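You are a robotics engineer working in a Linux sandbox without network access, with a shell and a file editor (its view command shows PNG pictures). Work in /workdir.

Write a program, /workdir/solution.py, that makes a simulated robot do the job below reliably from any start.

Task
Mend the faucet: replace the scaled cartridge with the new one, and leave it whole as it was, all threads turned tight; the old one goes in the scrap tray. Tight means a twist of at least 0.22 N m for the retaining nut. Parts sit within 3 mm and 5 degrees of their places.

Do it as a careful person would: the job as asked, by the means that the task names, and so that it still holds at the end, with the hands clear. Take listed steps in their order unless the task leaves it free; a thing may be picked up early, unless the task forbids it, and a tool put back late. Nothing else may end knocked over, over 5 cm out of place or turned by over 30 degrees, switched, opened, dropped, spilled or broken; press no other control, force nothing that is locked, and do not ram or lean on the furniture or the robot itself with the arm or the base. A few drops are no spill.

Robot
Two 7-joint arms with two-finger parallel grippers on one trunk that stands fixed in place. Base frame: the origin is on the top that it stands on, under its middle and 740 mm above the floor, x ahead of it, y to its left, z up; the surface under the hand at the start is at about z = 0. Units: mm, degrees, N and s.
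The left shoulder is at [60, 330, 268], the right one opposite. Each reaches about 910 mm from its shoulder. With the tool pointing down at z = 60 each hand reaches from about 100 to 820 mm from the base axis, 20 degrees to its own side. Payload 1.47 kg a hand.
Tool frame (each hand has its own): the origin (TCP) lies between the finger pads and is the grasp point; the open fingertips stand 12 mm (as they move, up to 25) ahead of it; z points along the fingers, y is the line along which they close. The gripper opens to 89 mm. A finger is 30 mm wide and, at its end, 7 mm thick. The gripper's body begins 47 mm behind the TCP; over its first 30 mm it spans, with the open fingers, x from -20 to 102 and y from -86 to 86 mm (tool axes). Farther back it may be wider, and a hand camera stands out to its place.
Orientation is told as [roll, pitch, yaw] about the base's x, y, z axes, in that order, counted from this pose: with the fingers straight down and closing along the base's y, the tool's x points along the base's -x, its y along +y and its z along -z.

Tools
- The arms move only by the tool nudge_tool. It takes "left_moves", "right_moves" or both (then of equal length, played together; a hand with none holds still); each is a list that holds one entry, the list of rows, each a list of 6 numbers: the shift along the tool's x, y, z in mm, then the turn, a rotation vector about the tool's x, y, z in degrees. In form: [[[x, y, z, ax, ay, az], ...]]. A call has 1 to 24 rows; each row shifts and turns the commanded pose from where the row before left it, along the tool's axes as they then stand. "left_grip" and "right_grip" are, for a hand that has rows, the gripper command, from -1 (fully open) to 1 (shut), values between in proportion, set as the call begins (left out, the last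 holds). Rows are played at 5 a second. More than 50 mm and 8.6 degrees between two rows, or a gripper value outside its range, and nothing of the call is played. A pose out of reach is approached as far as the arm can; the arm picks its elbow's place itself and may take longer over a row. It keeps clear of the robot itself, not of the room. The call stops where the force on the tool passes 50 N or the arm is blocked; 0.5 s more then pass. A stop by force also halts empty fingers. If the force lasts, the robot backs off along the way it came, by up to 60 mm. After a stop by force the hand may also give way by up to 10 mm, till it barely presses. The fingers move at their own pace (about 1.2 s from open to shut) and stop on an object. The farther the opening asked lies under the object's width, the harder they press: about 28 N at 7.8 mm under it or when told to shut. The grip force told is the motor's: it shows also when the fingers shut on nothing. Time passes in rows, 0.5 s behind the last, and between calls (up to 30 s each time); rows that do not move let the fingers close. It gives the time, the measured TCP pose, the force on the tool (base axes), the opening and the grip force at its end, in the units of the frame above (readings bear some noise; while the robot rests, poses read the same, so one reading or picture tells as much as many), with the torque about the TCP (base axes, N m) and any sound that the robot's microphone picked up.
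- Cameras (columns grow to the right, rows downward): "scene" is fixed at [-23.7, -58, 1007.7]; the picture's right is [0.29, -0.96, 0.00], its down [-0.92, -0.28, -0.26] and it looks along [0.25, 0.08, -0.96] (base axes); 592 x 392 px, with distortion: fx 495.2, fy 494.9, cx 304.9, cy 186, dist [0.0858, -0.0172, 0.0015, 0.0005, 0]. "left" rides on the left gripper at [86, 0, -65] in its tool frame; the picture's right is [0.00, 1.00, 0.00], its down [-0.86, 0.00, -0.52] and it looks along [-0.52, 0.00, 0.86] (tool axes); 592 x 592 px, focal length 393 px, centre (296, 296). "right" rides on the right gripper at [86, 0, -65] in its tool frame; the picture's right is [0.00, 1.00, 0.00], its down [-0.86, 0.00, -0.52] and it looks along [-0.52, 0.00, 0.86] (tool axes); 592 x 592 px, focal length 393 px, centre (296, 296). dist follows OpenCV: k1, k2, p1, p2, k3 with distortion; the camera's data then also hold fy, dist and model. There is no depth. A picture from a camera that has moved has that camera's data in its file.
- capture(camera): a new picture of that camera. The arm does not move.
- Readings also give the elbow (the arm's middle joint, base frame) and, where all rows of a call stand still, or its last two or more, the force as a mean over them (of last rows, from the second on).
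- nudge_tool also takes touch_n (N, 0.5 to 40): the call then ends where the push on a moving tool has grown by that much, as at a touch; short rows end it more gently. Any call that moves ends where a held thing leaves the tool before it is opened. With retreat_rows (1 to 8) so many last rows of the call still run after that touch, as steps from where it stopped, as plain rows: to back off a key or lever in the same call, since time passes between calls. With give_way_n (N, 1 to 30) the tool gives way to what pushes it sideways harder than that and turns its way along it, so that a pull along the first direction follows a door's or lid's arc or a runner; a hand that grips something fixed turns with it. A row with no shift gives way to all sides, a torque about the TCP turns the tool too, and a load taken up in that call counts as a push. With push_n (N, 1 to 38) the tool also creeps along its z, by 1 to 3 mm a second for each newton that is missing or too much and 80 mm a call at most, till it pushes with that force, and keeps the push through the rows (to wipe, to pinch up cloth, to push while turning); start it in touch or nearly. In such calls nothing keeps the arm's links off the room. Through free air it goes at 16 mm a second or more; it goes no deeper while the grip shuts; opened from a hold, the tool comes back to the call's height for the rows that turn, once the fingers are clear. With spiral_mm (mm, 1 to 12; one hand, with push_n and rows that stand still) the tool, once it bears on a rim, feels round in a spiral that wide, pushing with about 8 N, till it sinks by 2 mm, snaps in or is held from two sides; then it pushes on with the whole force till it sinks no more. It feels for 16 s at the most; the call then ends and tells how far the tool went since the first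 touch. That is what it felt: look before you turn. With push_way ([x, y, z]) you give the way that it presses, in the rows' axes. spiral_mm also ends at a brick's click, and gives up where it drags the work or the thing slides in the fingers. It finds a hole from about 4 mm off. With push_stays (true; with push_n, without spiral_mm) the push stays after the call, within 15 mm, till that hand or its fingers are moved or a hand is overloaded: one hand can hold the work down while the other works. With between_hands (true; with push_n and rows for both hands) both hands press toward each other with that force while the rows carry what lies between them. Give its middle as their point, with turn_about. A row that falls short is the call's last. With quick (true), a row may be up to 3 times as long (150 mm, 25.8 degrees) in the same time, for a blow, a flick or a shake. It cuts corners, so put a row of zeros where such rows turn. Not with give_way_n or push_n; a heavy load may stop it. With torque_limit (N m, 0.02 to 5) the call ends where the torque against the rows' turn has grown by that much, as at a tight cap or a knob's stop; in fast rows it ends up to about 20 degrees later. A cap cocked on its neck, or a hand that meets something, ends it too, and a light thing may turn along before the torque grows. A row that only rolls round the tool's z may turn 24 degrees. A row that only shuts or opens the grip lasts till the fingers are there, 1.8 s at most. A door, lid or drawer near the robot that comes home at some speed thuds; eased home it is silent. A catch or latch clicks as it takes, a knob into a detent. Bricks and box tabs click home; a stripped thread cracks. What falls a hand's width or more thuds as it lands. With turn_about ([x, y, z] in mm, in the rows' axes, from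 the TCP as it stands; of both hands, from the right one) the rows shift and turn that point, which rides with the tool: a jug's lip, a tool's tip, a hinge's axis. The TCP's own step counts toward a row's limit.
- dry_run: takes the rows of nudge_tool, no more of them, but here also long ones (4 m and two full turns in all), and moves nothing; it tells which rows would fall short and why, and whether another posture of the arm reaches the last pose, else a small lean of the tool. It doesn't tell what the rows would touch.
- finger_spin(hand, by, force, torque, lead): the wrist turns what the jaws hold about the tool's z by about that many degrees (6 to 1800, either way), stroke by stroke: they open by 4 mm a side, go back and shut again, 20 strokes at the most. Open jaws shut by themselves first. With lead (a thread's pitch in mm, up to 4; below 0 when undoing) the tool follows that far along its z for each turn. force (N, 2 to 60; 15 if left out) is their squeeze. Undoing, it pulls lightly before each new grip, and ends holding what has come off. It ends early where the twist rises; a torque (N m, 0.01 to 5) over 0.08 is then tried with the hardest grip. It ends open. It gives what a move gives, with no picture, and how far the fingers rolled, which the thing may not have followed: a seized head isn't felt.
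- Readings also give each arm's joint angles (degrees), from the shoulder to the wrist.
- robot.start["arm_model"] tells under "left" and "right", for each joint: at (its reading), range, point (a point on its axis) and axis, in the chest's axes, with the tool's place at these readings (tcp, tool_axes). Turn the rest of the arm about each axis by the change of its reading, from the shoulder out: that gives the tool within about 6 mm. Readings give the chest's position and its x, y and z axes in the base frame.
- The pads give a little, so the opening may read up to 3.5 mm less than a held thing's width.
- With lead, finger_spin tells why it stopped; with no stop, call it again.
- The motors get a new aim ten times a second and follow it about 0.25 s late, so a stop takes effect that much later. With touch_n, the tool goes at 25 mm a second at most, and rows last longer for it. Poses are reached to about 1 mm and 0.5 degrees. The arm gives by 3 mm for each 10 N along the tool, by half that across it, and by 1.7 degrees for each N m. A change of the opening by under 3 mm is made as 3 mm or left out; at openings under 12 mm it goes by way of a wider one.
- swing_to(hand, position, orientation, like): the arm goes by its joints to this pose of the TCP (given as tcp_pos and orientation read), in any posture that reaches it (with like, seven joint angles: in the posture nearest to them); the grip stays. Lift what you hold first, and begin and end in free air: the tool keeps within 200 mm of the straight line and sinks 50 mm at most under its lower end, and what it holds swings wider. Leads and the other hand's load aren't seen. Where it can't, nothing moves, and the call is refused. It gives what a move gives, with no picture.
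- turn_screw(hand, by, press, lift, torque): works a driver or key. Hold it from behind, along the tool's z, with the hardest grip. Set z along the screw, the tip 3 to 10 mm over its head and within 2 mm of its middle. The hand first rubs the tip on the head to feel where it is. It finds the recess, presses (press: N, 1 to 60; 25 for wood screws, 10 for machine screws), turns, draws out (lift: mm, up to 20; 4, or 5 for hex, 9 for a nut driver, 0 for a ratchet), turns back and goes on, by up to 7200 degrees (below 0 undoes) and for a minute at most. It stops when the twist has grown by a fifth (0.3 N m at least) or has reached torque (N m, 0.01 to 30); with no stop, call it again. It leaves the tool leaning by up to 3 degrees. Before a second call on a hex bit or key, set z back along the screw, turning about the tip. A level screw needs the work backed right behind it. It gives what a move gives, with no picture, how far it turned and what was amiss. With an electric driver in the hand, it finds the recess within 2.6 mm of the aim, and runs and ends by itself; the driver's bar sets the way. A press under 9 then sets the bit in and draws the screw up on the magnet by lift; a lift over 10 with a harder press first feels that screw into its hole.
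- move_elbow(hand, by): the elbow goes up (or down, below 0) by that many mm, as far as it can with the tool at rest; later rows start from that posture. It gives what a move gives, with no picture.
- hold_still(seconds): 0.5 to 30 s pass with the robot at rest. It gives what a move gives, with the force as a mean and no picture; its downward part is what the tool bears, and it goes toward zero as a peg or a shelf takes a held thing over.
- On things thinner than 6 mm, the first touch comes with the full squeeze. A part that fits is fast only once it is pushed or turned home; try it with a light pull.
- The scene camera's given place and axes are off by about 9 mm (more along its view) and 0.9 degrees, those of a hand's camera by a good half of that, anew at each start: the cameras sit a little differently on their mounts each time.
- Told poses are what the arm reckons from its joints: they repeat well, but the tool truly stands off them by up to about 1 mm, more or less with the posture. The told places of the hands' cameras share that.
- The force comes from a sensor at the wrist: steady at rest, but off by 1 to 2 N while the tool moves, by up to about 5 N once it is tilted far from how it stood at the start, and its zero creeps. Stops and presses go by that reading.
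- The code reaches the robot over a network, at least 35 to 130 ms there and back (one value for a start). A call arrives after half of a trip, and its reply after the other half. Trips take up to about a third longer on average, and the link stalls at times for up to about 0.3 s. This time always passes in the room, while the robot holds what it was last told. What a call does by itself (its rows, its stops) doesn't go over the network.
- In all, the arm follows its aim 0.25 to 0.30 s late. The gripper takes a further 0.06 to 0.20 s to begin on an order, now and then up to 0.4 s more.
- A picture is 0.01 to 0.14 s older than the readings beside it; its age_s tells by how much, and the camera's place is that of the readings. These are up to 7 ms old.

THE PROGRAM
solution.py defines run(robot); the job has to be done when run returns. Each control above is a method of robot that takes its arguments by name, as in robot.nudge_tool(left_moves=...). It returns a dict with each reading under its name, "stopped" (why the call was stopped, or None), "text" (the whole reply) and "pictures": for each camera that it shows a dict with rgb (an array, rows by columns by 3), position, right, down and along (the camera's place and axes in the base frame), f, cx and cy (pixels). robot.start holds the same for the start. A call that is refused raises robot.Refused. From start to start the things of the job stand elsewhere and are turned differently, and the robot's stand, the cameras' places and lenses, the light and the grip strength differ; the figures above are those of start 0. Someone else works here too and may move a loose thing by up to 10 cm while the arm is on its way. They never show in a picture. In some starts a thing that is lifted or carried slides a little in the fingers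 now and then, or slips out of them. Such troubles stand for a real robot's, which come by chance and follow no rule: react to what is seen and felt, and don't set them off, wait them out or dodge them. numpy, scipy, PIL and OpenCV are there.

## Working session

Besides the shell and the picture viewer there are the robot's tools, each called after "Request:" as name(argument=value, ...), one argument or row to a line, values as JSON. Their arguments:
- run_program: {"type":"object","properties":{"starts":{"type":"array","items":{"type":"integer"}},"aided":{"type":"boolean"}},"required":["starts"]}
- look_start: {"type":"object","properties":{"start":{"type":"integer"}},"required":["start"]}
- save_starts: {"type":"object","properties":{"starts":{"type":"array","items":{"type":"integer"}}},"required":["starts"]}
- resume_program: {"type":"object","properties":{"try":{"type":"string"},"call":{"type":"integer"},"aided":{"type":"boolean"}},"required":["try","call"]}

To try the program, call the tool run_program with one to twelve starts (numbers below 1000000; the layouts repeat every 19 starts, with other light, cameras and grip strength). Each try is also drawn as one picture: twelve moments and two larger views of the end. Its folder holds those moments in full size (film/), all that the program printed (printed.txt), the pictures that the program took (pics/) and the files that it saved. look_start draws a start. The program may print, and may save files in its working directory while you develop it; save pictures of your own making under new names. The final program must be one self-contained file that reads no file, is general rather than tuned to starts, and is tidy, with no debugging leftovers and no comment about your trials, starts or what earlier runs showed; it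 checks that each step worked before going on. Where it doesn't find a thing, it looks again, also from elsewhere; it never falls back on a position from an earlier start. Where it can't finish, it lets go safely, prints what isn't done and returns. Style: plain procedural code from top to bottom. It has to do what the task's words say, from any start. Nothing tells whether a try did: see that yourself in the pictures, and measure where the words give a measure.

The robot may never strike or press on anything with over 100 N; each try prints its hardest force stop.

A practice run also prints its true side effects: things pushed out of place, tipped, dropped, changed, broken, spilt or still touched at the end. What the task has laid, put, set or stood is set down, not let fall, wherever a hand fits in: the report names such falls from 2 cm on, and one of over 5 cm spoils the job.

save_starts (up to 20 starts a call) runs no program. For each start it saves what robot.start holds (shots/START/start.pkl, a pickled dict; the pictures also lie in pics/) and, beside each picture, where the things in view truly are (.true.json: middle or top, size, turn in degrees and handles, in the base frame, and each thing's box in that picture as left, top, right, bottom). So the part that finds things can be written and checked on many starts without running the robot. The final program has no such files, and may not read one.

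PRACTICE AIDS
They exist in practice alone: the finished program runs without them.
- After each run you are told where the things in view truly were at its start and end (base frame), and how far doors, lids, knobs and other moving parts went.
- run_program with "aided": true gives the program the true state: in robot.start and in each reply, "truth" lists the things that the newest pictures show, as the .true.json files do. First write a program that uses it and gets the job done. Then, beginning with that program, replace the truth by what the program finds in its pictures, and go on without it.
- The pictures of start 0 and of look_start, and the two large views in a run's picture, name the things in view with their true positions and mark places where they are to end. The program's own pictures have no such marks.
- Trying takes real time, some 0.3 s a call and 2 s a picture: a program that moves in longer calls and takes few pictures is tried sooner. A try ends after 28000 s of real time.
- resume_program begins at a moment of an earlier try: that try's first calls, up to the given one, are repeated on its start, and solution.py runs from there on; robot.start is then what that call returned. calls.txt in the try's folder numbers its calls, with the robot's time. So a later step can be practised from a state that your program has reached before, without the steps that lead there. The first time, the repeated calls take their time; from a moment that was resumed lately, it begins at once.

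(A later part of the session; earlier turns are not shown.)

```bash
cd /workdir && awk '$1>=351 && $1<=368' runs/038_start153/log.txt | sed -E 's/ Tz [-0-9.]+//' | cut -c1-200; grep -A3 "^367 " runs/038_start153/log.txt | cut -c1-200; echo; grep -B3 -A4 "stops so far: 1" runs/038_start166/log.txt | head -14 | cut -c1-200
```

```text
351 t770 take/grasp/set_jaws l [-52.8, 100.5, 29.4] o [0.1, -35.1, -11.1] F [-1.1, 0.5, 2.6] w 16.0 q [89, 3, 46, 155, -39, 52, -21] eg 646 {'grip': 1.0}
352 t772 take/lift l [-96.6, 109.5, 48.4] o [0.1, -35.0, -11.1] F [0.2, 0.7, -0.6] w 16.0 q [92, 3, 50, 149, -33, 58, -21] eg 651 
353    dry set_aside/free_spot/in_reach left hand would fall short: row 3, 7 (row 3: the arm would meet the robot's body; short by 22.0 mm and 4.0 degrees; no clear posture reaches the last 
354    dry set_aside/free_spot/in_reach left hand would fall short: row 3, 4, 5, 6, 7, 8, 9, 10, 11, 12, 13, 14, 15, 16, 17 (row 3: the arm would meet the robot's body; short by 31.0 mm and 
355    dry set_aside/free_spot/in_reach left hand would fall short: row 5, 8 (row 5: the arm would meet the robot's body; short by 11.0 mm and 2.0 degrees; no clear posture reaches the last 
356    dry set_aside/free_spot/in_reach left hand would fall short: row 3, 4, 5, 6, 7, 8, 9, 10, 11, 12, 13, 14, 15, 16, 17 (row 3: the arm would meet the robot's body; short by 76.0 mm and 
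357    dry set_aside/free_spot/in_reach left hand would fall short: row 8 (row 8: the arm would meet the robot's body; short by 21.0 mm and 0.0 degrees; another posture of the arm reaches th
358    dry set_aside/free_spot/in_reach left hand would fall short: row 3, 4, 5, 6, 7, 8, 9, 10, 11, 12, 13, 14, 15, 16 (row 3: the arm would meet the robot's body; short by 76.0 mm and 13.0
359    dry set_aside/free_spot/in_reach left hand would fall short: row 6, 9 (row 6: the arm would meet the robot's body; short by 44.0 mm and 8.0 degrees; no clear posture reaches the last 
360    dry set_aside/free_spot/in_reach left hand would fall short: row 3, 4, 5, 6, 7, 8, 9, 10, 11, 12, 13, 14, 15, 16, 17, 18, 19 (row 3: the arm would meet the robot's body; short by 31.0
362    dry set_aside/stand/travel left hand would fall short: row 10, 12 (row 10: the arm would meet the robot's body; short by 18.0 mm and 1.0 degrees; another posture of the arm reac
363    dry set_aside/stand/travel left hand would fall short: row 4, 5, 6, 7, 8, 9, 10, 11, 12, 13, 14, 15, 16, 17 (row 4: the arm would meet the robot's body; short by 32.0 mm and 8.0
365    dry set_aside/stand/travel left hand would fall short: row 9, 11, 12, 13 (row 9: the arm would meet the robot's body; short by 4.0 mm and 0.0 degrees; another posture of the arm
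366    dry set_aside/stand/travel left hand would fall short: row 4, 5, 6, 7, 8, 9, 10, 11, 12, 13, 14, 15, 16, 17, 18, 19 (row 4: the arm would meet the robot's body; short by 94.0 mm
367 t805 set_aside/stand/travel l [-107.2, -45.4, 178.4] o [-0.1, -35.1, -3.4] F [0.3, 0.5, 0.1] w 0.0 q [16, -19, 107, 120, -12, 71, -55] eg 730 
368 t806  l [-106.5, -45.2, 238.4] o [0.0, -34.9, -3.7] F [0.3, 0.3, 0.4] w 45.2 q [24, -13, 99, 115, -16, 81, -55] eg 699 {'grip': -0.01}
367 t805 set_aside/stand/travel l [-107.2, -45.4, 178.4] o [-0.1, -35.1, -3.4] F [0.3, 0.5, 0.1] Tz -0.03 w 0.0 q [16, -19, 107, 120, -12, 71, -55] eg 730 
   >> stops so far: 2
   >> stopped in row 16 (left hand): the held thing left the tool; the commanded pose is now the measured one
368 t806  l [-106.5, -45.2, 238.4] o [0.0, -34.9, -3.7] F [0.3, 0.3, 0.4] Tz -0.02 w 45.2 q [24, -13, 99, 115, -16, 81, -55] eg 699 {'grip': -0.01}

532 t804 is_home/press_top/bear_down r [284.4, -209.7, 157.2] o [0.0, 0.1, -24.3] F [-2.7, -0.3, 5.6] Tz -0.02 w 22.8 q [39, -41, -11, 163, -8, 57, -120] eg 910 {'push_n': 5}
533 t805 is_home/press_top/bear_down r [285.5, -208.3, 156.1] o [-0.2, 0.1, -24.3] F [-0.1, 0.4, 0.3] Tz -0.01 w 25.8 q [39, -40, -11, 163, -8, 57, -120] eg 906 {'push_n': 30}
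   >> heard: snap
   >> stops so far: 1, the hardest at 50 N
   >> stopped in row 6 (right hand): the force on the tool passed its limit at 50 N (the readings are from after the stop); the commanded pose is now the measured one
534 t808 is_home/press_top/bear_down r [287.3, -206.3, 155.3] o [0.0, 0.0, -24.3] F [-11.0, -0.8, 31.2] Tz -0.02 w 25.8 q [39, -39, -11, 163, -8, 56, -120] eg 904 {'push_n': 30}
   >> stops so far: 1, the hardest at 50 N
535 t809 into_faucet/is_home/press_top r [285.6, -208.9, 158.9] o [0.0, -0.2, -24.3] F [0.2, 0.8, 0.0] Tz -0.01 w 23.2 q [39, -41, -11, 163, -8, 57, -120] eg 910 
   >> stops so far: 1, the hardest at 50 N
   >> stopped in row 2 (right hand): the held thing left the tool; the commanded pose is now the measured one
536 t810 into_faucet/is_home/press_top r [284.5, -209.9, 186.3] o [-0.1, 0.1, -24.9] F [0.0, 0.7, 0.1] Tz -0.02 w 23.2 q [39, -43, -10, 159, -8, 64, -119] eg 920 
   >> stops so far: 1, the hardest at 50 N
537 t812 into_faucet/is_home/set_jaws r [284.4, -209.8, 186.0] o [-0.1, 0.2, -24.8] F [-0.1, 0.5, 0.0] Tz -0.02 w 88.9 q [39, -43, -10, 159, -8, 64, -119] eg 920 {'grip': -1.0}
   >> stops so far: 1, the hardest at 50 N
```

```bash
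cd /workdir; ls; wc -l src/*.py; cat build.sh; cat dev/ed.py
```

```text
build.sh
dev
pics
runs
shots
solution.py
src
start0
  103 src/a_head.py
  251 src/b_motion.py
  175 src/c_match.py
  270 src/c_see.py
   51 src/c_shapes.py
  234 src/d_room.py
  512 src/e_job.py
 1596 total
#!/bin/bash
# build.sh dev|final [extra]
cd /workdir
S="src/a_head.py src/b_motion.py src/d_room.py src/c_match.py src/c_shapes.py src/c_see.py src/e_job.py"
case $1 in
 dev) cat $S dev/dbg.py $2 > solution.py;;
 final) cat $S > solution.py;;
esac
python3 -c "import ast;ast.parse(open('solution.py').read())" && wc -l solution.py
def sub(f,a,b,c=1):
    s=open(f).read(); assert a in s,(f,a); open(f,'w').write(s.replace(a,b) if c==0 else s.replace(a,b,c))
def between(f,a,b,new):
    s=open(f).read(); i=s.index(a); j=s.index(b,i+1) if b else len(s); open(f,'w').write(s[:i]+new+s[j:])
A,B,C,D,E=['/workdir/src/'+n for n in ('a_head.py','b_motion.py','c_see.py','d_room.py','e_job.py')]
```

```bash
cd /workdir; cat src/a_head.py src/b_motion.py
```

```text
"""Replaces the cartridge of a single-lever faucet. Units: mm, degrees, N and N m, in the base frame."""
import itertools
import re
from contextlib import suppress

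import cv2
import numpy as np
from scipy.optimize import least_squares
from scipy.spatial import ConvexHull, distance_matrix
from scipy.spatial.transform import Rotation

HANDS = ('left', 'right')
SIDE = {'left': 1, 'right': -1}
FULLY_OPEN = 88.8
SHOULDER_HEIGHT, UPPER_ARM, FOREARM, HAND_LENGTH = 268.0, 298.0, 405.0, 247.0
UP = np.array([0.0, 0.0, 1.0])
ORIGIN = np.zeros(2)
PLATE_TOP, BODY_TOP, TRAY_FLOOR, TRAY_RIM = 19.0, 88.0, 4.0, 25.0
THREAD_PITCH, THREAD_TURNS = 1.45, 3.0
NUT_TWIST = 0.36
LOOK_FROM = 50.0
ASKEW = 25.0  # how much lower a part may hang that was taken as it had fallen
MID_VIEW = np.array([-68.0, 0.0, 190.0])  # a point in the middle of a hand camera's picture, in tool axes
OVERVIEWS = [(-90, 0, 90), (-45, 45)]  # the wrist's rolls in the first look round and in the second
SURE_MATCH = {'lever': 0.4, 'dome': 0.36, 'nut': 0.36, 'new cartridge': 0.4, 'old cartridge': 0.28}
MAP_CORNER, MAP_CELL, MAP_SIZE = np.array([-150.0, -650.0]), 5.0, (170, 260)

# seat: height of the part's foot in the whole faucet. hold: height of the TCP over that foot in the grip.
# period: the angle from one heading of the hand to the next at which the jaws meet the part squarely.
PARTS = {
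    'lever': dict(seat=107, height=24, hold=27, width=41.6, period=180),
    'dome': dict(seat=88, height=18, hold=26, width=45.2, period=20),
    'nut': dict(seat=80, height=22, hold=36, width=32.0, period=60),
    'cartridge': dict(seat=46, height=74, hold=82.5, width=8.9, period=90),
}
NECK = dict(hold=63, width=22.0, period=15, offset=ORIGIN)  # the other grip on an upright cartridge

# The ways in which a part may lie tipped over. angles: its roll, pitch and yaw from upright.
# pinch: the point of the part over which the hand then takes it. hold: as above, over the table.
TIPPED = {
    'lever': [dict(angles=(180, 0, 0), pinch=(52, 0, 17.5), hold=26.5, width=14.0, period=180),
              dict(angles=(90, 9, 0), pinch=(58, 0, 17.5), hold=28, width=9.0, period=180),
              dict(angles=(-90, 9, 0), pinch=(58, 0, 17.5), hold=28, width=9.0, period=180)],
    'dome': [dict(angles=(180, 0, 0), pinch=(0, 0, 0), hold=29, width=45.2, period=20),
             dict(angles=(90, 0, 90), pinch=(0, 0, -4), hold=38, width=45.2, period=180)],
    'nut': [dict(angles=(180, 0, 30), pinch=(0, 0, 0), hold=37.5, width=33.5, period=60),
            dict(angles=(90, 0, 90), pinch=(0, 0, -6), hold=30, width=33.5, period=180)],
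    'cartridge': [dict(angles=(0, 90, 0), pinch=(0, 0, 17), hold=30, width=35.0, period=180)],
}

# The joint angles near which a hand gives a part and the other one waits to take it, how firmly each is kept to,
# and where they meet. The taker keeps its elbow upright, since it may stand by the wall.
FACING = np.array([[20, -10, -20, 115, 100, 95, 0], [55, -30, 0, 95, 0, 72, 0]])
FIRMNESS = np.array([[0.2, 0.2, 0.2, 0.2, 0.2, 0.3, 0.03], [1.5, 0.3, 5, 0.3, 5, 1.5, 0.03]])
MEETING = np.array([310.0, 0.0, 560.0])
WAIT_AT = 100.0

robot = None
reading = {}     # the newest readings
aim = {}         # hand: its commanded pose, as (place, axes)
arms = {}        # hand: the model of its arm
shoulder = {}    # hand: x and y of its shoulder
rest_side = {}   # hand: the direction from its shoulder in which it waits
mounting = {}    # hand: the shift and the turn of its camera from where it is told to sit
held = {}        # hand: (part, grip) while it holds one
heard = set()    # the sounds since it was last cleared
room = {}        # the wall, the faucet, the tray and the leaflet as (place, yaw), and the map of bare table
first_views = {}  # the overviews' feature maps from before the work
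parts = {}       # name: kind, place, yaw, the height of the foot, and tip, its index in LIES


class Trouble(Exception):
    """The job can't go on."""


class Stuck(Trouble):
    """An arm does not get along its way."""


class Dropped(Trouble):
    """The part has left the fingers."""


def wrap(angle, period=360.0):
    return (angle + period / 2) % period - period / 2


def unit(angle):
    return np.stack([np.cos(np.radians(angle)), np.sin(np.radians(angle))], -1)


def bearing(vector):
    vector = np.asarray(vector)
    return np.degrees(np.arctan2(vector[..., 1], vector[..., 0]))


def distance(a, b):
    return np.linalg.norm(np.asarray(a)[..., :2] - np.asarray(b)[..., :2], axis=-1)


def turned(points, angle):
    cos, sin = unit(angle)
    return np.asarray(points, float) @ np.array([[cos, sin], [-sin, cos]])


# ---------------------------------------------------------------- moving a hand
# A stop is (place, heading, tilt): the heading is the side on which the hand's camera stands,
# and the tilt leans the fingers from straight down toward that side.

def tool_axes(heading, tilt):
    return Rotation.from_euler('ZXY', [heading, 180, tilt], degrees=True).as_matrix()


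def pose_of(stop):
    return stop[0], tool_axes(*stop[1:])


def stop_of(pose):
    place, axes = pose
    heading = bearing(axes[:, 1]) + 90
    return place, heading, np.degrees(np.arctan2(axes[:2, 2] @ unit(heading), -axes[2, 2]))


def measured(hand):
    turn = Rotation.from_euler('xyz', reading[hand + '_orientation'], degrees=True).as_matrix()
    return np.array(reading[hand + '_tcp_pos'], float), turn @ np.diag([-1.0, 1.0, -1.0])


def joints_of(hand):
    return np.array(reading[hand + '_joint angles'], float)


def arm_at(hand, joints):
    """The places of the arm's joints and of the TCP, and the tool's axes, at these joint angles."""
    model = arms[hand]
    points, axes = np.array(model['point'] + [model['tcp']]) + SHOULDER_HEIGHT * UP, np.transpose(model['tool_axes'])
    turns = Rotation.from_rotvec((joints - model['at'])[:, None] * model['axis'], degrees=True).as_matrix()
    for joint in range(6, -1, -1):
        points[joint:] = (points[joint:] - points[joint]) @ turns[joint].T + points[joint]
        axes = turns[joint] @ axes
    return points, axes


def outward(hand, place):
    return bearing(np.asarray(place)[..., :2] - shoulder[hand])


def wrist_roll(hand, place, heading):
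    return wrap(heading - outward(hand, place))


def arm_span(hand, pose):
    """The line from the shoulder to the wrist."""
    return pose[0] - HAND_LENGTH * pose[1][:, 2] - np.r_[shoulder[hand], SHOULDER_HEIGHT]


def elbow_room(hand, stop):
    """How far the wrist stands from the shoulder; the elbow is folded up at 175."""
    return np.linalg.norm(arm_span(hand, pose_of(stop)), axis=-1)


def raised_elbow(hand, pose):
    """About where the elbow stands when it is as high as it can be."""
    span = arm_span(hand, pose)
    length = np.linalg.norm(span)
    along = np.clip((UPPER_ARM ** 2 - FOREARM ** 2 + length ** 2) / (2 * length), -UPPER_ARM, UPPER_ARM)
    across = np.sqrt(UPPER_ARM ** 2 - along ** 2)
    return shoulder[hand] + (along * np.hypot(*span[:2]) - across * span[2]) / length * unit(bearing(span))


def wall_gap(place):
    foot, back = room['wall']
    return (foot - np.asarray(place)[..., :2]) @ unit(back)


def path(hand, stops, step=45.0, turn=8.0):
    """Poses from the commanded one through the stops, round the shoulder, never rolling the wrist through its back."""
    stops = [stop_of(aim[hand])] + list(stops)
    poses = [] if np.allclose(pose_of(stops[0])[1], aim[hand][1], atol=0.01) else [pose_of(stops[0])]
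    shares = np.linspace(0, 1, 41)
    for (place0, heading0, tilt0), (place1, heading1, tilt1) in zip(stops, stops[1:]):
        places = np.linspace(place0, place1, len(shares))
        radii = distance(places, shoulder[hand])
        places[:, :2] += (min(radii[0], radii[-1], 250) - radii).clip(0)[:, None] * unit(outward(hand, places))
        tilts = np.linspace(tilt0, tilt1, len(shares))
        headings = np.unwrap(outward(hand, places), period=360) + np.linspace(
            wrist_roll(hand, place0, heading0), wrist_roll(hand, place1, heading1), len(shares))
        rows = np.maximum(np.linalg.norm(np.diff(places, axis=0), axis=1) / step,
                          np.hypot(np.diff(headings), np.diff(tilts)) / turn)
        rows = np.r_[0, np.cumsum(rows + 1e-6)]
        for row in np.linspace(0, rows[-1], int(rows[-1]) + 2)[1:]:
            *place, heading, tilt = (np.interp(row, rows, each) for each in (*places.T, headings, tilts))
            poses.append((np.array(place), tool_axes(heading, tilt)))
    return poses


def moves(hand, poses):
    rows = []
    for (place0, axes0), (place1, axes1) in zip([aim[hand]] + poses, poses):
        turn = Rotation.from_matrix(axes0.T @ axes1).as_rotvec(degrees=True)
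        rows.append(np.r_[axes0.T @ (place1 - place0), turn].round(4).tolist())
    return {hand + '_moves': [rows]}


def can_follow(hand, stops):
    poses = path(hand, stops)
    poses = poses[::-1][::1 + len(poses) // 24][::-1]
    return (all(wall_gap(raised_elbow(hand, pose)) > 185 for pose in poses)
            and 'fall short' not in robot.dry_run(**moves(hand, poses))['text'])


def holds(hand, grip):
    return -2.0 < reading[hand + '_grip_width'] - grip['width'] < 0.17 * grip['width'] + 2


def note_fall(hand):
    """A part that slips near the faucet's axis is first sought on the faucet."""
    part, _ = held.pop(hand)
    place = measured(hand)[0][:2]
    part.update(place=place, foot=0, fitted=False, lost=True, fallen=True)
    if distance(place, room['faucet'][0]) < 60 and not part['tip']:
        yaw = part['yaw'] if part['kind'] == 'nut' else seated_yaw(part['kind'])
        foot = PARTS[part['kind']]['seat'] + (THREAD_TURNS * THREAD_PITCH if part['kind'] == 'nut' else 0)
        part.update(place=room['faucet'][0], yaw=yaw, foot=foot, fitted=True, lost=False)
    return Dropped(f'the {part["name"]} slipped from the fingers')


def elbow_gap(hand):
    return wall_gap(reading[hand + '_elbow'])


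def play(hand, poses, opening=None, **options):
    """Moves through the poses. False where the robot stopped early or fell short.

    An arm that stands by the wall goes in short stages, and its elbow is raised when it strays toward the wall;
    with the wrist over the shoulder the elbow could only swing round."""
    if opening is not None:
        options[hand + '_grip'] = float(1 - 2 * opening / FULLY_OPEN)
    while poses:
        if elbow_gap(hand) < 235 and distance(arm_at(hand, joints_of(hand))[0][4], shoulder[hand]) > 120:
            reading.update(robot.move_elbow(hand=hand, by=200))
        before, gap = aim[hand], elbow_gap(hand)
        size = 1 if gap < 235 else 3 if wall_gap(shoulder[hand]) < 450 else 24
        batch, poses = poses[:size], poses[size:]
        reading.update(robot.nudge_tool(**moves(hand, batch), **options))
        heard.update(re.findall(r'heard: (\w+)', reading['text']))
        arrived = not reading['stopped'] and 'out of reach' not in reading['text']
        aim[hand] = batch[-1] if arrived else measured(hand)
        if hand in held and not holds(hand, held[hand][1]):
            raise note_fall(hand)
        if size == 1 and elbow_gap(hand) < min(gap - 2, 170):
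            reading.update(robot.nudge_tool(**moves(hand, [before])))
            aim[hand] = before
            raise Stuck(f'the {hand} elbow comes too near the wall')
        if not arrived:
            return False
    return True


def note_drift(hand):
    """Makes the commanded pose known anew where a free hand stands off it."""
    (place, axes), (true_place, true_axes) = aim[hand], measured(hand)
    miss = np.linalg.norm(true_place - place)
    if np.linalg.norm(reading[hand + '_force']) < 2.5:
        if miss > 1.2:
            place = true_place + 0.5 * (place - true_place) / miss
        if Rotation.from_matrix(axes.T @ true_axes).magnitude() > np.radians(1.2):
            axes = true_axes
        aim[hand] = place, axes


def go(hand, stops, step=45.0, **options):
    """Moves through the stops in free air."""
    for _ in range(2):
        if play(hand, path(hand, stops, step), **options):
            note_drift(hand)
            return
        if reading['stopped'] and 'left the tool' not in reading['text']:
            break
        stops = stops[int(np.argmin([np.linalg.norm(stop[0] - aim[hand][0]) for stop in stops])):]
    raise Stuck(f'the {hand} arm is held up on its way')


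def glide(hand, pose, step=25.0, **options):
    """Moves to any pose in a straight line. False where something is in the way."""
    for _ in range(2):
        place, axes = aim[hand]
        turn = Rotation.from_matrix(axes.T @ pose[1]).as_rotvec()
        rows = 1 + int(max(np.linalg.norm(pose[0] - place) / step, np.degrees(np.linalg.norm(turn)) / 8))
        if play(hand, [(place + share * (pose[0] - place), axes @ Rotation.from_rotvec(share * turn).as_matrix())
                       for share in np.linspace(0, 1, rows + 1)[1:]], **options):
            return True
        if 'blocked' in reading['text']:
            break
    return False


def swing(hand, goal):
    """Takes the arm to these joint angles, in stages so short that each joint goes straight there."""
    start = joints_of(hand)
    for joints in np.linspace(start, goal, 2 + int(np.abs(goal - start).max() / 35))[1:]:
        points, axes = arm_at(hand, joints)
        orientation = Rotation.from_matrix(axes * (-1, 1, -1)).as_euler('xyz', degrees=True)
        try:
            reading.update(robot.swing_to(hand=hand, position=points[-1].tolist(), orientation=orientation.tolist(),
                                          like=joints.tolist()))
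        except robot.Refused:
            raise Stuck(f'the {hand} arm finds no way round') from None
        aim[hand] = measured(hand)
        if hand in held and not holds(hand, held[hand][1]):
            raise note_fall(hand)
        if reading['stopped']:
            raise Stuck(f'the {hand} arm is held up in its swing')


def drawn_back(pose, by):
    return pose[0] - by * pose[1][:, 2], pose[1]


def shifted(hand, shift):
    place, heading, tilt = stop_of(aim[hand])
    return place + shift, heading, tilt


def set_jaws(hand, opening):
    play(hand, [aim[hand]], opening)


def settle(hand, stop):
    go(hand, [stop])
    if np.linalg.norm(aim[hand][0] - stop[0]) > 0.1:
        go(hand, [stop])


def upward_force(hand):
    play(hand, [aim[hand]] * 3)
    return reading[hand + '_mean force'][2]


def ease_to(hand, pose):
    return glide(hand, pose, step=5, touch_n=8)


def bear_down(hand, force, **options):
    """Sinks till the tool pushes with that force; gives the height of the TCP."""
    for _ in range(25):
        before = aim[hand]
        play(hand, [before] * 8, push_n=force, push_way=(before[1].T @ -UP).round(4).tolist(), **options)
        height, push = measured(hand)[0][2], reading[hand + '_force'][2]
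        place, axes = measured(hand) if options else before
        aim[hand] = np.r_[place[:2], height - 0.4 * max(push, 0)], axes
        if options or push > 0.75 * force or 'out of reach' in reading['text']:
            break
    return height
```

```bash
cd /workdir; cat src/e_job.py
```

```text
# ---------------------------------------------------------------- taking and setting down

def grips_of(form, tilts):
    return [dict(turn=turn, tilt=tilt, hold=form['hold'] + 0.15 * abs(tilt), offset=form['offset'], width=form['width'],
                 opening=form['width'] + 21, fits=False) for turn in range(0, 360, form['period']) for tilt in tilts]


def fitting_grips(worker, part):
    """The grips with which the worker can put the part into the faucet, or pass it over where it is tipped."""
    return [dict(grip, fits=True) for grip in grips_of(lie_of(part), [0]) if part['tip'] or part['kind'] == 'nut'
            or abs(wrist_roll(worker, room['faucet'][0], seated_yaw(part['kind']) + grip['turn'])) < 130]


def shifting_grips(part, tilts):
    """The grips that serve only to move the part to a better place."""
    return grips_of(NECK if part['kind'] == 'cartridge' and not part['tip'] else lie_of(part), tilts)


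def dragging_grips(part):
    """No true grips: the lowest edge of the shut fingers rests on the middle of the part's top."""
    low, high = lie_of(part)['bounds'][0]
    grips = grips_of(dict(hold=high[2] + 37, offset=(low + high)[:2] / 2, width=0, period=30), (0, -20, 20))
    return [dict(grip, offset=grip['offset'] + grip['tilt'] / 2 * unit(grip['turn']), opening=2) for grip in grips]


def way_out(stop):
    """The stops by which a gripped part leaves the table; a leaning hand first draws it out sideways."""
    place, heading, tilt = stop
    aside = np.r_[-45 * np.sign(tilt) * unit(heading), 0]
    return [(place + shift, heading, tilt) for shift in (5 * UP, 5 * UP + aside, 20 * UP + aside)]


def best_grip(hand, part, grips, least_gap):
    """The roomiest of the grips that the arm reaches, or None."""
    blocks = obstacles(without=['faucet' if part['fitted'] else part['name']])
    choices = []
    for grip in grips:
        stop = pick_stop(grip, part)
        way = [backed_off(stop, by)[0] for by in (0, 25, LOOK_FROM)]
        gap = clearance(hand_balls(grip['opening']), way, tool_axes(*stop[1:]), blocks).min()
        if grip['tilt'] and grip['width'] and clearance(load_balls(dict(part, fallen=False), grip),
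                                                        *pose_of(way_out(stop)[1]), blocks) < 0:
            continue
        roll = abs(wrist_roll(hand, stop[0], stop[1]))
        swing = abs(wrap(stop[1] - stop_of(aim[hand])[1]))
        folded = max(0, 220 - elbow_room(hand, way_out(stop)[-1]))
        misses = sum(abs(wrap(stop[1] - heading, 180)) < 25 for _, heading in part['missed'])
        if gap > least_gap and roll < 130:
            merit = min(gap, 20) - 0.04 * roll - 0.03 * swing - 0.1 * abs(grip['tilt']) - 0.3 * folded - 15 * misses
            choices.append((merit, grip, stop))
    for _, grip, stop in sorted(choices, key=lambda choice: -choice[0])[:25]:
        if in_reach(hand, [backed_off(stop, 130), stop] + way_out(stop)):
            return grip
    return None


def choose_grip(worker, part):
    """The hand that takes the part, and its grip."""
    options = [(worker, fitting_grips(worker, part), 7)]
    if not part['fitted']:
        shifting = shifting_grips(part, (0, -20, 20, -35, 35))
        options += [(hand, grips, least_gap) for grips, least_gap in ((shifting, 7), (shifting, 0), (dragging_grips(part), 0))
                    for hand in (worker, other(worker))]
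    for hand, grips, least_gap in options:
        retire(other(hand))
        grip = best_grip(hand, part, grips, least_gap)
        if grip:
            return hand, grip
    raise Trouble(f'no hand can get at the {part["name"]}')


def hover_over(worker, part):
    """Brings a hand before the part and sees it from there; gives that hand and its grip."""
    for attempt in range(8):
        known = part['place']
        if part['lost'] and not search(worker, part):
            continue
        seen_twice = attempt > 0 and distance(known, part['place']) < 5
        hand, grip = choose_grip(worker, part)
        expected = pick_stop(grip, part)
        travel(hand, backed_off(expected, LOOK_FROM), grip['opening'])
        part['lost'] = not sight(hand, part) and not seen_twice
        found = pick_stop(grip, part)
        if not part['lost'] and np.linalg.norm(found[0] - expected[0]) < 8 and abs(wrap(found[1] - expected[1])) < 12:
            return hand, grip
    raise Trouble(f'the {part["name"]} can not be pinned down')


def grasp(hand, part, grip):
    """Shuts the fingers on the part below them. False, with the hand back up, where that fails.

    A fallen part may lean on an edge, so the fingers go down beside it as far as they can."""
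    stop = pick_stop(grip, part)
    feel = part['fallen'] and not part['fitted'] and grip['hold'] < 50
    settle(hand, backed_off(stop, LOOK_FROM - 12))
    arrived = ease_to(hand, pose_of(pick_stop(grip, dict(part, foot=0)) if feel else stop))
    if feel and not arrived:
        go(hand, [shifted(hand, (1.5 + fingertips(grip['width']) - fingertips(grip['opening'])) * UP)])
    if arrived or feel:
        set_jaws(hand, 0)
        if holds(hand, grip):
            held[hand] = part, grip
            part['missed'] = []
            return True
        set_jaws(hand, grip['opening'])
    go(hand, [backed_off(stop, LOOK_FROM)])
    part['missed'].append((part['place'], stop[1]))
    part['lost'] = not part['fitted'] or len(part['missed']) > 1
    return False


def drag(hand, part, grip):
    """Draws a part that the fingers can't get round into the open, with a light push on its top."""
    stop = pick_stop(grip, part)
    blocks, axes = obstacles(without=[part['name']]), pose_of(stop)[1]
    balls = np.r_[hand_balls(grip['opening']), load_balls(dict(part, fallen=False), grip)]
    shifts = np.arange(0, 200, 10)[:, None, None] * np.c_[unit(np.arange(0, 360, 10)), np.zeros(36)]
    gaps = clearance(balls, stop[0] + shifts, axes, blocks)
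    scrape = np.maximum(np.minimum(gaps[0], 5) - np.minimum.accumulate(gaps), 0)
    open_air = room_at(stop[0] + shifts, 70, blocks)
    merits = (np.minimum(open_air, 85) + np.minimum(gaps, 20) + np.minimum(bare(part['place'] + shifts[..., :2]), 40)
              - 6 * scrape - 0.15 * np.linalg.norm(shifts, axis=-1))
    go(hand, [stop], step=15)
    for shift in shifts[2:].reshape(-1, 3)[np.argsort(-merits[2:], axis=None)][:120:3]:
        if can_follow(hand, [shifted(hand, shift - 12 * UP)]):
            bear_down(hand, 4)
            play(hand, path(hand, [shifted(hand, shift)], step=6), push_n=4, push_way=(axes.T @ -UP).round(4).tolist())
            aim[hand] = measured(hand)
            break
    part.update(place=part['place'] + (aim[hand][0] - stop[0])[:2], lost=True)
    go(hand, [backed_off(stop_of(aim[hand]), LOOK_FROM)], step=20)


def lift(hand):
    part, grip = held[hand]
    if part['fitted']:
        if part['kind'] == 'nut':
            unscrew(hand)
        under = [each['foot'] + PARTS[each['kind']]['height'] for each in parts.values()
                 if each['fitted'] and each is not part]
        rise = max(under + [BODY_TOP]) + 16 - part['foot']
        go(hand, [shifted(hand, 8 * UP)], step=3)
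        go(hand, [shifted(hand, (rise - 8) * UP)], step=10)
        part['fitted'] = False
    else:
        place, heading, _ = stop_of(aim[hand])
        go(hand, way_out((place, heading, grip['tilt'])), step=10)


def release(hand):
    _, grip = held.pop(hand)
    set_jaws(hand, grip['opening'])
    go(hand, [backed_off(stop_of(aim[hand]), LOOK_FROM)], step=20)


def stand(hand, place, yaw, foot):
    """Lowers the held part till the table or the tray bears it. False, with it back up, where it meets something else."""
    part, grip = held[hand]
    stop = grip_stop(grip, place, yaw, foot)
    slack = ASKEW * part['fallen']
    travel(hand, (stop[0] + (22 + slack) * UP, *stop[1:]))
    if bear_down(hand, 4) > stop[0][2] + 16 + slack:
        go(hand, [shifted(hand, 25 * UP)], step=10)
        return False
    part.update(place=place, yaw=yaw, foot=foot, lost=part['lost'] or part['fallen'], fallen=False)
    release(hand)
    return True


def set_aside(hand, worker):
    part, _ = held[hand]
    for _ in range(3):
        place, yaw = free_spot(hand, worker)
        if stand(hand, place, yaw, 0):
            return True
        cv2.circle(room['bare'], np.rint((place - MAP_CORNER) / MAP_CELL).astype(int), int(70 / MAP_CELL), 0, -1)
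    raise Trouble(f'the {part["name"]} can not be set down')


def into_tray(hand, worker):
    part, grip = held[hand]
    for _ in range(4):
        middle, yaw = room['tray']
        blocks = obstacles()
        choices = []
        for offset in [ORIGIN] if part['tip'] else grid(ORIGIN, 1, 1) * (32, 16):
            place = middle + turned(offset, yaw)
            for heading in range(0, 360, 20):
                stop = grip_stop(grip, place, heading - grip['turn'], TRAY_FLOOR)
                gap = clearance(hand_balls(grip['opening']), stop[0], tool_axes(*stop[1:]), blocks)
                merit = (min(gap, 25) + 0.5 * min(elbow_room(hand, stop), 230) - 0.1 * np.linalg.norm(offset)
                         - 0.04 * abs(wrist_roll(hand, place, heading)))
                choices.append((merit, place, stop))
        place, stop = next(((place, stop) for _, place, stop in sorted(choices, key=lambda choice: -choice[0])[:60:2]
                            if in_reach(hand, [backed_off(stop, 80), stop])), (None, None))
        if stop is None:
            raise Trouble('the tray is out of reach')
        travel(hand, backed_off(stop, 70))
        if not find_tray([look(hand)]) and not find_tray(views_round(hand, middle)):
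            raise Trouble('the tray is not to be found')
        place = room['tray'][0] + turned(place - middle, wrap(room['tray'][1] - yaw, 180))
        if distance(room['tray'][0], middle) < 15 and stand(hand, place, stop[1] - grip['turn'], TRAY_FLOOR):
            return True
    raise Trouble('the old cartridge can not be set into the tray')


# ---------------------------------------------------------------- righting a tipped part

def plan_passing(giver):
    """The other hand's grip on the part's top end, its pose in the giver's tool axes, and the joint angles of both."""
    part, grip = held[giver]
    lie = lie_of(part)
    place, axes = pose_of(grip_stop(grip, ORIGIN, 0, 0))
    choices = []
    for taking in shifting_grips(dict(part, tip=0), [0]):
        upright = pose_of(grip_stop(taking, ORIGIN, 0, 0))
        shift, turn = (lie['origin'] + lie['axes'] @ upright[0] - place) @ axes, axes.T @ lie['axes'] @ upright[1]
        gaps = []
        for width in ('width', 'opening'):
            mine, theirs = hand_balls(grip[width]), hand_balls(taking[width])
            between = distance_matrix(mine[:, :3], shift + theirs[:, :3] @ turn.T) - mine[:, 3:] - theirs[:, 3]
            gaps.append(between.min())
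        choices.append((min(gaps), taking, shift, turn))

    def strain(joints, shift, turn):
        (points, axes), (others, other_axes) = arm_at(giver, joints[:7]), arm_at(other(giver), joints[7:])
        return np.r_[5 * (points[-1] + axes @ (shift - WAIT_AT * turn[:, 2]) - others[-1]),
                     500 * (axes @ turn - other_axes).ravel(),
                     0.2 * (points[-1] - MEETING), FIRMNESS.ravel() * (joints - FACING.ravel())]

    bounds = np.tile(np.transpose(arms[giver]['range']), 2) + [[15], [-15]]
    plans = []
    for gap, taking, shift, turn in sorted(choices, key=lambda choice: choice[0])[-2:]:
        for rolls in itertools.product((-90, 90), repeat=2):
            start = np.c_[FACING[:, :6], rolls].ravel()
            result = least_squares(strain, start, bounds=bounds, ftol=1e-3, args=(shift, turn))
            plans.append((result.cost - 30 * gap, taking, (shift, turn), result.x.reshape(2, 7)))
    return min(plans, key=lambda plan: plan[0])[1:]


def pass_over(giver):
    """The other hand takes the tipped part by its top end, in the air. Gives the hand that then holds it."""
    taker = other(giver)
    part, grip = held[giver]
    taking, (shift, turn), postures = plan_passing(giver)
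    set_jaws(taker, taking['opening'])
    rests = {}
    try:
        for hand, posture in zip((giver, taker), postures):
            retire(hand)
            rests[hand] = joints_of(hand)
            swing(hand, posture)
        place, axes = measured(giver)
        target = place + axes @ shift, axes @ turn
        glide(taker, drawn_back(target, 40))
        note_drift(taker)
        ease_to(taker, target)
        if np.linalg.norm(measured(taker)[0] - target[0]) < 4:
            set_jaws(taker, 0)
            if holds(taker, taking):
                held[taker] = held.pop(giver)[0], taking
                part.update(tip=0, lost=True)
        empty, opening = (giver, grip['opening']) if taker in held else (taker, taking['opening'])
        set_jaws(empty, opening)
        glide(empty, drawn_back(aim[empty], WAIT_AT), step=12)
        return other(empty)
    finally:
        for hand in sorted(rests, key=lambda each: each in held):
            try:
                swing(hand, rests[hand])
            except Dropped:
                swing(hand, rests[hand])


# ---------------------------------------------------------------- work at the faucet

def roll_by(hand, angle, rate, rise=0.0, **options):
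    """Turns the hand about the faucet's axis, counter-clockwise for angles above 0."""
    place, heading, _ = stop_of(aim[hand])
    shares = np.linspace(0, 1, int(np.ceil(abs(angle) / rate)) + 1)[1:]
    return play(hand, [(place + share * rise * UP, tool_axes(heading + share * angle, 0)) for share in shares], **options)


def regrip_nut(hand, toward, height):
    """Lets the nut go, winds the wrist by whole flats up to that roll and grips again."""
    part, grip = held.pop(hand)
    place, heading, _ = stop_of(aim[hand])
    angle = 60 * np.trunc((toward - wrist_roll(hand, place, heading)) / 60)
    set_jaws(hand, 46)
    roll_by(hand, angle, 20)
    settle(hand, (np.r_[room['faucet'][0], height], heading + angle, 0))
    set_jaws(hand, 0)
    held[hand] = part, grip


def is_fast(hand):
    """Whether the held part resists a light pull."""
    stop = stop_of(aim[hand])
    play(hand, path(hand, [(stop[0] + 4 * UP, *stop[1:])], step=2))
    fast = upward_force(hand) < -2.8
    play(hand, path(hand, [stop]))
    return fast


def unscrew(hand):
    """Turns the nut up by half turns, under a light pull, till it comes away."""
    height = aim[hand][0][2]
    for stroke in range(12):
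        regrip_nut(hand, -110, height + min(stroke / 2, THREAD_TURNS) * THREAD_PITCH)
        go(hand, [shifted(hand, 1.5 * UP)])
        roll_by(hand, 180, 15, THREAD_PITCH / 2)
        if not is_fast(hand):
            return
    raise Trouble('the retaining nut does not come off')


def twist(hand, samples):
    """The mean torque against tightening."""
    torques = []
    for _ in range(samples):
        reading.update(robot.hold_still(seconds=0.5))
        torques.append(reading[hand + '_ft_torque'][2])
    return float(np.mean(torques))


def tighten(hand, zero):
    """Turns the seated nut in small steps until the measured twist is enough."""
    for _ in range(16):
        roll_by(hand, -2, 2)
        torque = twist(hand, 3) - zero
        if torque > NUT_TWIST - 0.05:
            torque = twist(hand, 12) - zero
        slipping = reading[hand + '_grip_width'] > PARTS['nut']['width'] + 1
        if torque > NUT_TWIST or slipping and torque > 0.27:
            print(f'The nut is turned with {torque:.2f} N m.')
            roll_by(hand, 2, 2)
            return True
        if slipping:
            break
    return False


def screw_on(hand, zero):
    """Turns the nut down its thread and tight. False where it does not take the thread."""
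    lowest = PARTS['nut']['seat'] + PARTS['nut']['hold']
    turns = 0.0
    for _ in range(30):
        roll = wrist_roll(hand, *stop_of(aim[hand])[:2])
        if roll < -65:
            if turns > 3.4 and not is_fast(hand):
                break
            regrip_nut(hand, 110, lowest + max(0, THREAD_TURNS - turns) * THREAD_PITCH)
            continue
        stroke = min(roll + 100, 180)
        free = roll_by(hand, -stroke, 12, -2 * THREAD_PITCH * stroke / 360, torque_limit=0.14)
        turns += (roll - wrist_roll(hand, *stop_of(aim[hand])[:2])) / 360
        if not free and (twist(hand, 3) - zero > 0.04 or turns > 2.7) and tighten(hand, zero):
            return True
    return False


def press_top(hand, part, force):
    """Pushes the part home with the fingertips. False where its top then stands too high."""
    form = PARTS[part['kind']]
    opening = 23
    level = form['seat'] + form['height'] + fingertips(opening)
    heading = stop_of(aim[hand])[1]
    set_jaws(hand, opening)
    settle(hand, (np.r_[room['faucet'][0], level + 10], heading, 0))
    bear_down(hand, 5)
    high = bear_down(hand, force) - level
    go(hand, [(np.r_[room['faucet'][0], level + 30], heading, 0)], step=15)
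    return high < 2.0


def is_home(hand, part):
    """Presses the part that was just let go, and tells whether it sits as it should."""
    if part['kind'] == 'cartridge':
        return True
    if part['kind'] == 'nut':
        return press_top(hand, part, 5)
    if not any(press_top(hand, part, force) and 'snap' in heard for force in (30, 36)):
        return False
    if part['kind'] == 'dome':
        return True
    set_jaws(hand, FULLY_OPEN)
    error = lever_error(hand)
    part['yaw'] = seated_yaw('lever') + error
    return abs(error) < 3.2


def into_faucet(hand, worker):
    """Fits the held part. False where it is not home; it then lies on the table or loosely on the faucet."""
    part, grip = held[hand]
    form = PARTS[part['kind']]
    place, yaw = room['faucet'][0], seated_yaw(part['kind'])
    if part['kind'] == 'nut':
        yaw = outward(hand, place) + 90 - grip['turn']
    seat = grip_stop(grip, place, yaw, form['seat'])
    top = max([each['foot'] + PARTS[each['kind']]['height'] for each in parts.values() if each['fitted']] + [BODY_TOP])
    above = backed_off(seat, top + 16 - form['seat'])
    travel(hand, above)
    settle(hand, above)
    heard.clear()
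    zero = twist(hand, 3) if part['kind'] == 'nut' else 0
    limit = seat[0][2] + (13 if part['kind'] == 'nut' else 9)
    height = bear_down(hand, 6)
    if height > limit:
        height = bear_down(hand, 9, spiral_mm=4)
    if height > limit or part['kind'] == 'nut' and not screw_on(hand, zero):
        go(hand, [shifted(hand, (above[0][2] - aim[hand][0][2]) * UP)], step=10)
        set_aside(hand, worker)
        return False
    part.update(place=place, yaw=stop_of(aim[hand])[1] - grip['turn'], foot=form['seat'], fitted=True)
    release(hand)
    part['fallen'] = not is_home(hand, part)
    return not part['fallen']


def take(worker, part):
    """The hand that has lifted the part, or None."""
    hand, grip = hover_over(worker, part)
    if not grip['width']:
        drag(hand, part, grip)
    elif grasp(hand, part, grip):
        lift(hand)
        return hand
    return None


def shift_part(worker, name, deliver):
    """Takes the part and delivers it. One that is badly held or tipped goes by way of the table."""
    part = parts[name]
    for _ in range(16):
        try:
            hand = next(iter(held), None) or take(worker, part)
            if hand is None:
                continue
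            fits = held[hand][1]['fits']
            if deliver is set_aside or fits and (deliver is into_tray or not part['fallen'] and not part['tip']):
                if deliver(hand, worker):
                    return
                continue
            if fits and part['tip'] and not part['fallen']:
                hand = pass_over(hand)
            if hand in held:
                set_aside(hand, worker)
        except (Dropped, Stuck) as mishap:
            print(f'Beginning anew: {mishap}.')
            for hand in HANDS:
                if hand in held and part['fitted']:
                    release(hand)
                if isinstance(mishap, Stuck):
                    with suppress(Dropped):
                        retire(hand)
                elif aim[hand][0][2] < 250:
                    go(hand, [shifted(hand, 60 * UP)], opening=45)
    raise Trouble(f'the {name} does not get to its place')


def let_go_safely(hand):
    """Sets down what the hand holds, on a free spot or else on whatever is beneath, and lifts the hand away."""
    with suppress(Trouble, robot.Refused):
        if hand in held and not held[hand][0]['fitted']:
            set_aside(hand, hand)
    with suppress(Trouble, robot.Refused):
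        if hand in held:
            place, heading, _ = stop_of(aim[hand])
            ease_to(hand, pose_of((np.r_[place[:2], 20], heading, 0)))
            release(hand)
    try:
        retire(hand)
    except (Trouble, robot.Refused):
        print(f'The {hand} hand could not be lifted away.')


STEPS = [('take the lever off', 'lever', set_aside),
         ('take the dome cover off', 'dome', set_aside),
         ('unscrew the retaining nut', 'nut', set_aside),
         ('put the old cartridge into the tray', 'old cartridge', into_tray),
         ('put the new cartridge in', 'new cartridge', into_faucet),
         ('screw the retaining nut tight', 'nut', into_faucet),
         ('put the dome cover on', 'dome', into_faucet),
         ('put the lever on', 'lever', into_faucet)]


def run(the_robot):
    global robot
    robot = the_robot
    reading.update(robot.start)
    room['wall'] = np.array([1500.0, 0.0]), 0.0
    for hand in HANDS:
        aim[hand] = measured(hand)
        arms[hand] = robot.start['arm_model'][hand]
        shoulder[hand] = np.array(arms[hand]['point'][0][:2])
        rest_side[hand] = outward(hand, aim[hand][0])
        mounting[hand] = np.zeros(6)
    steps = list(STEPS)
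    try:
        views = survey()
        worker = 'left' if room['faucet'][0][1] > -25 else 'right'
        centre_on_faucet(worker, views)
        while steps:
            shift_part(worker, *steps[0][1:])
            steps.pop(0)
        print('The faucet is mended.')
    except (Trouble, robot.Refused) as trouble:
        print(f'Giving up: {trouble}. Not done: ' + '; '.join(step[0] for step in steps))
    for hand in HANDS:
        let_go_safely(hand)
```

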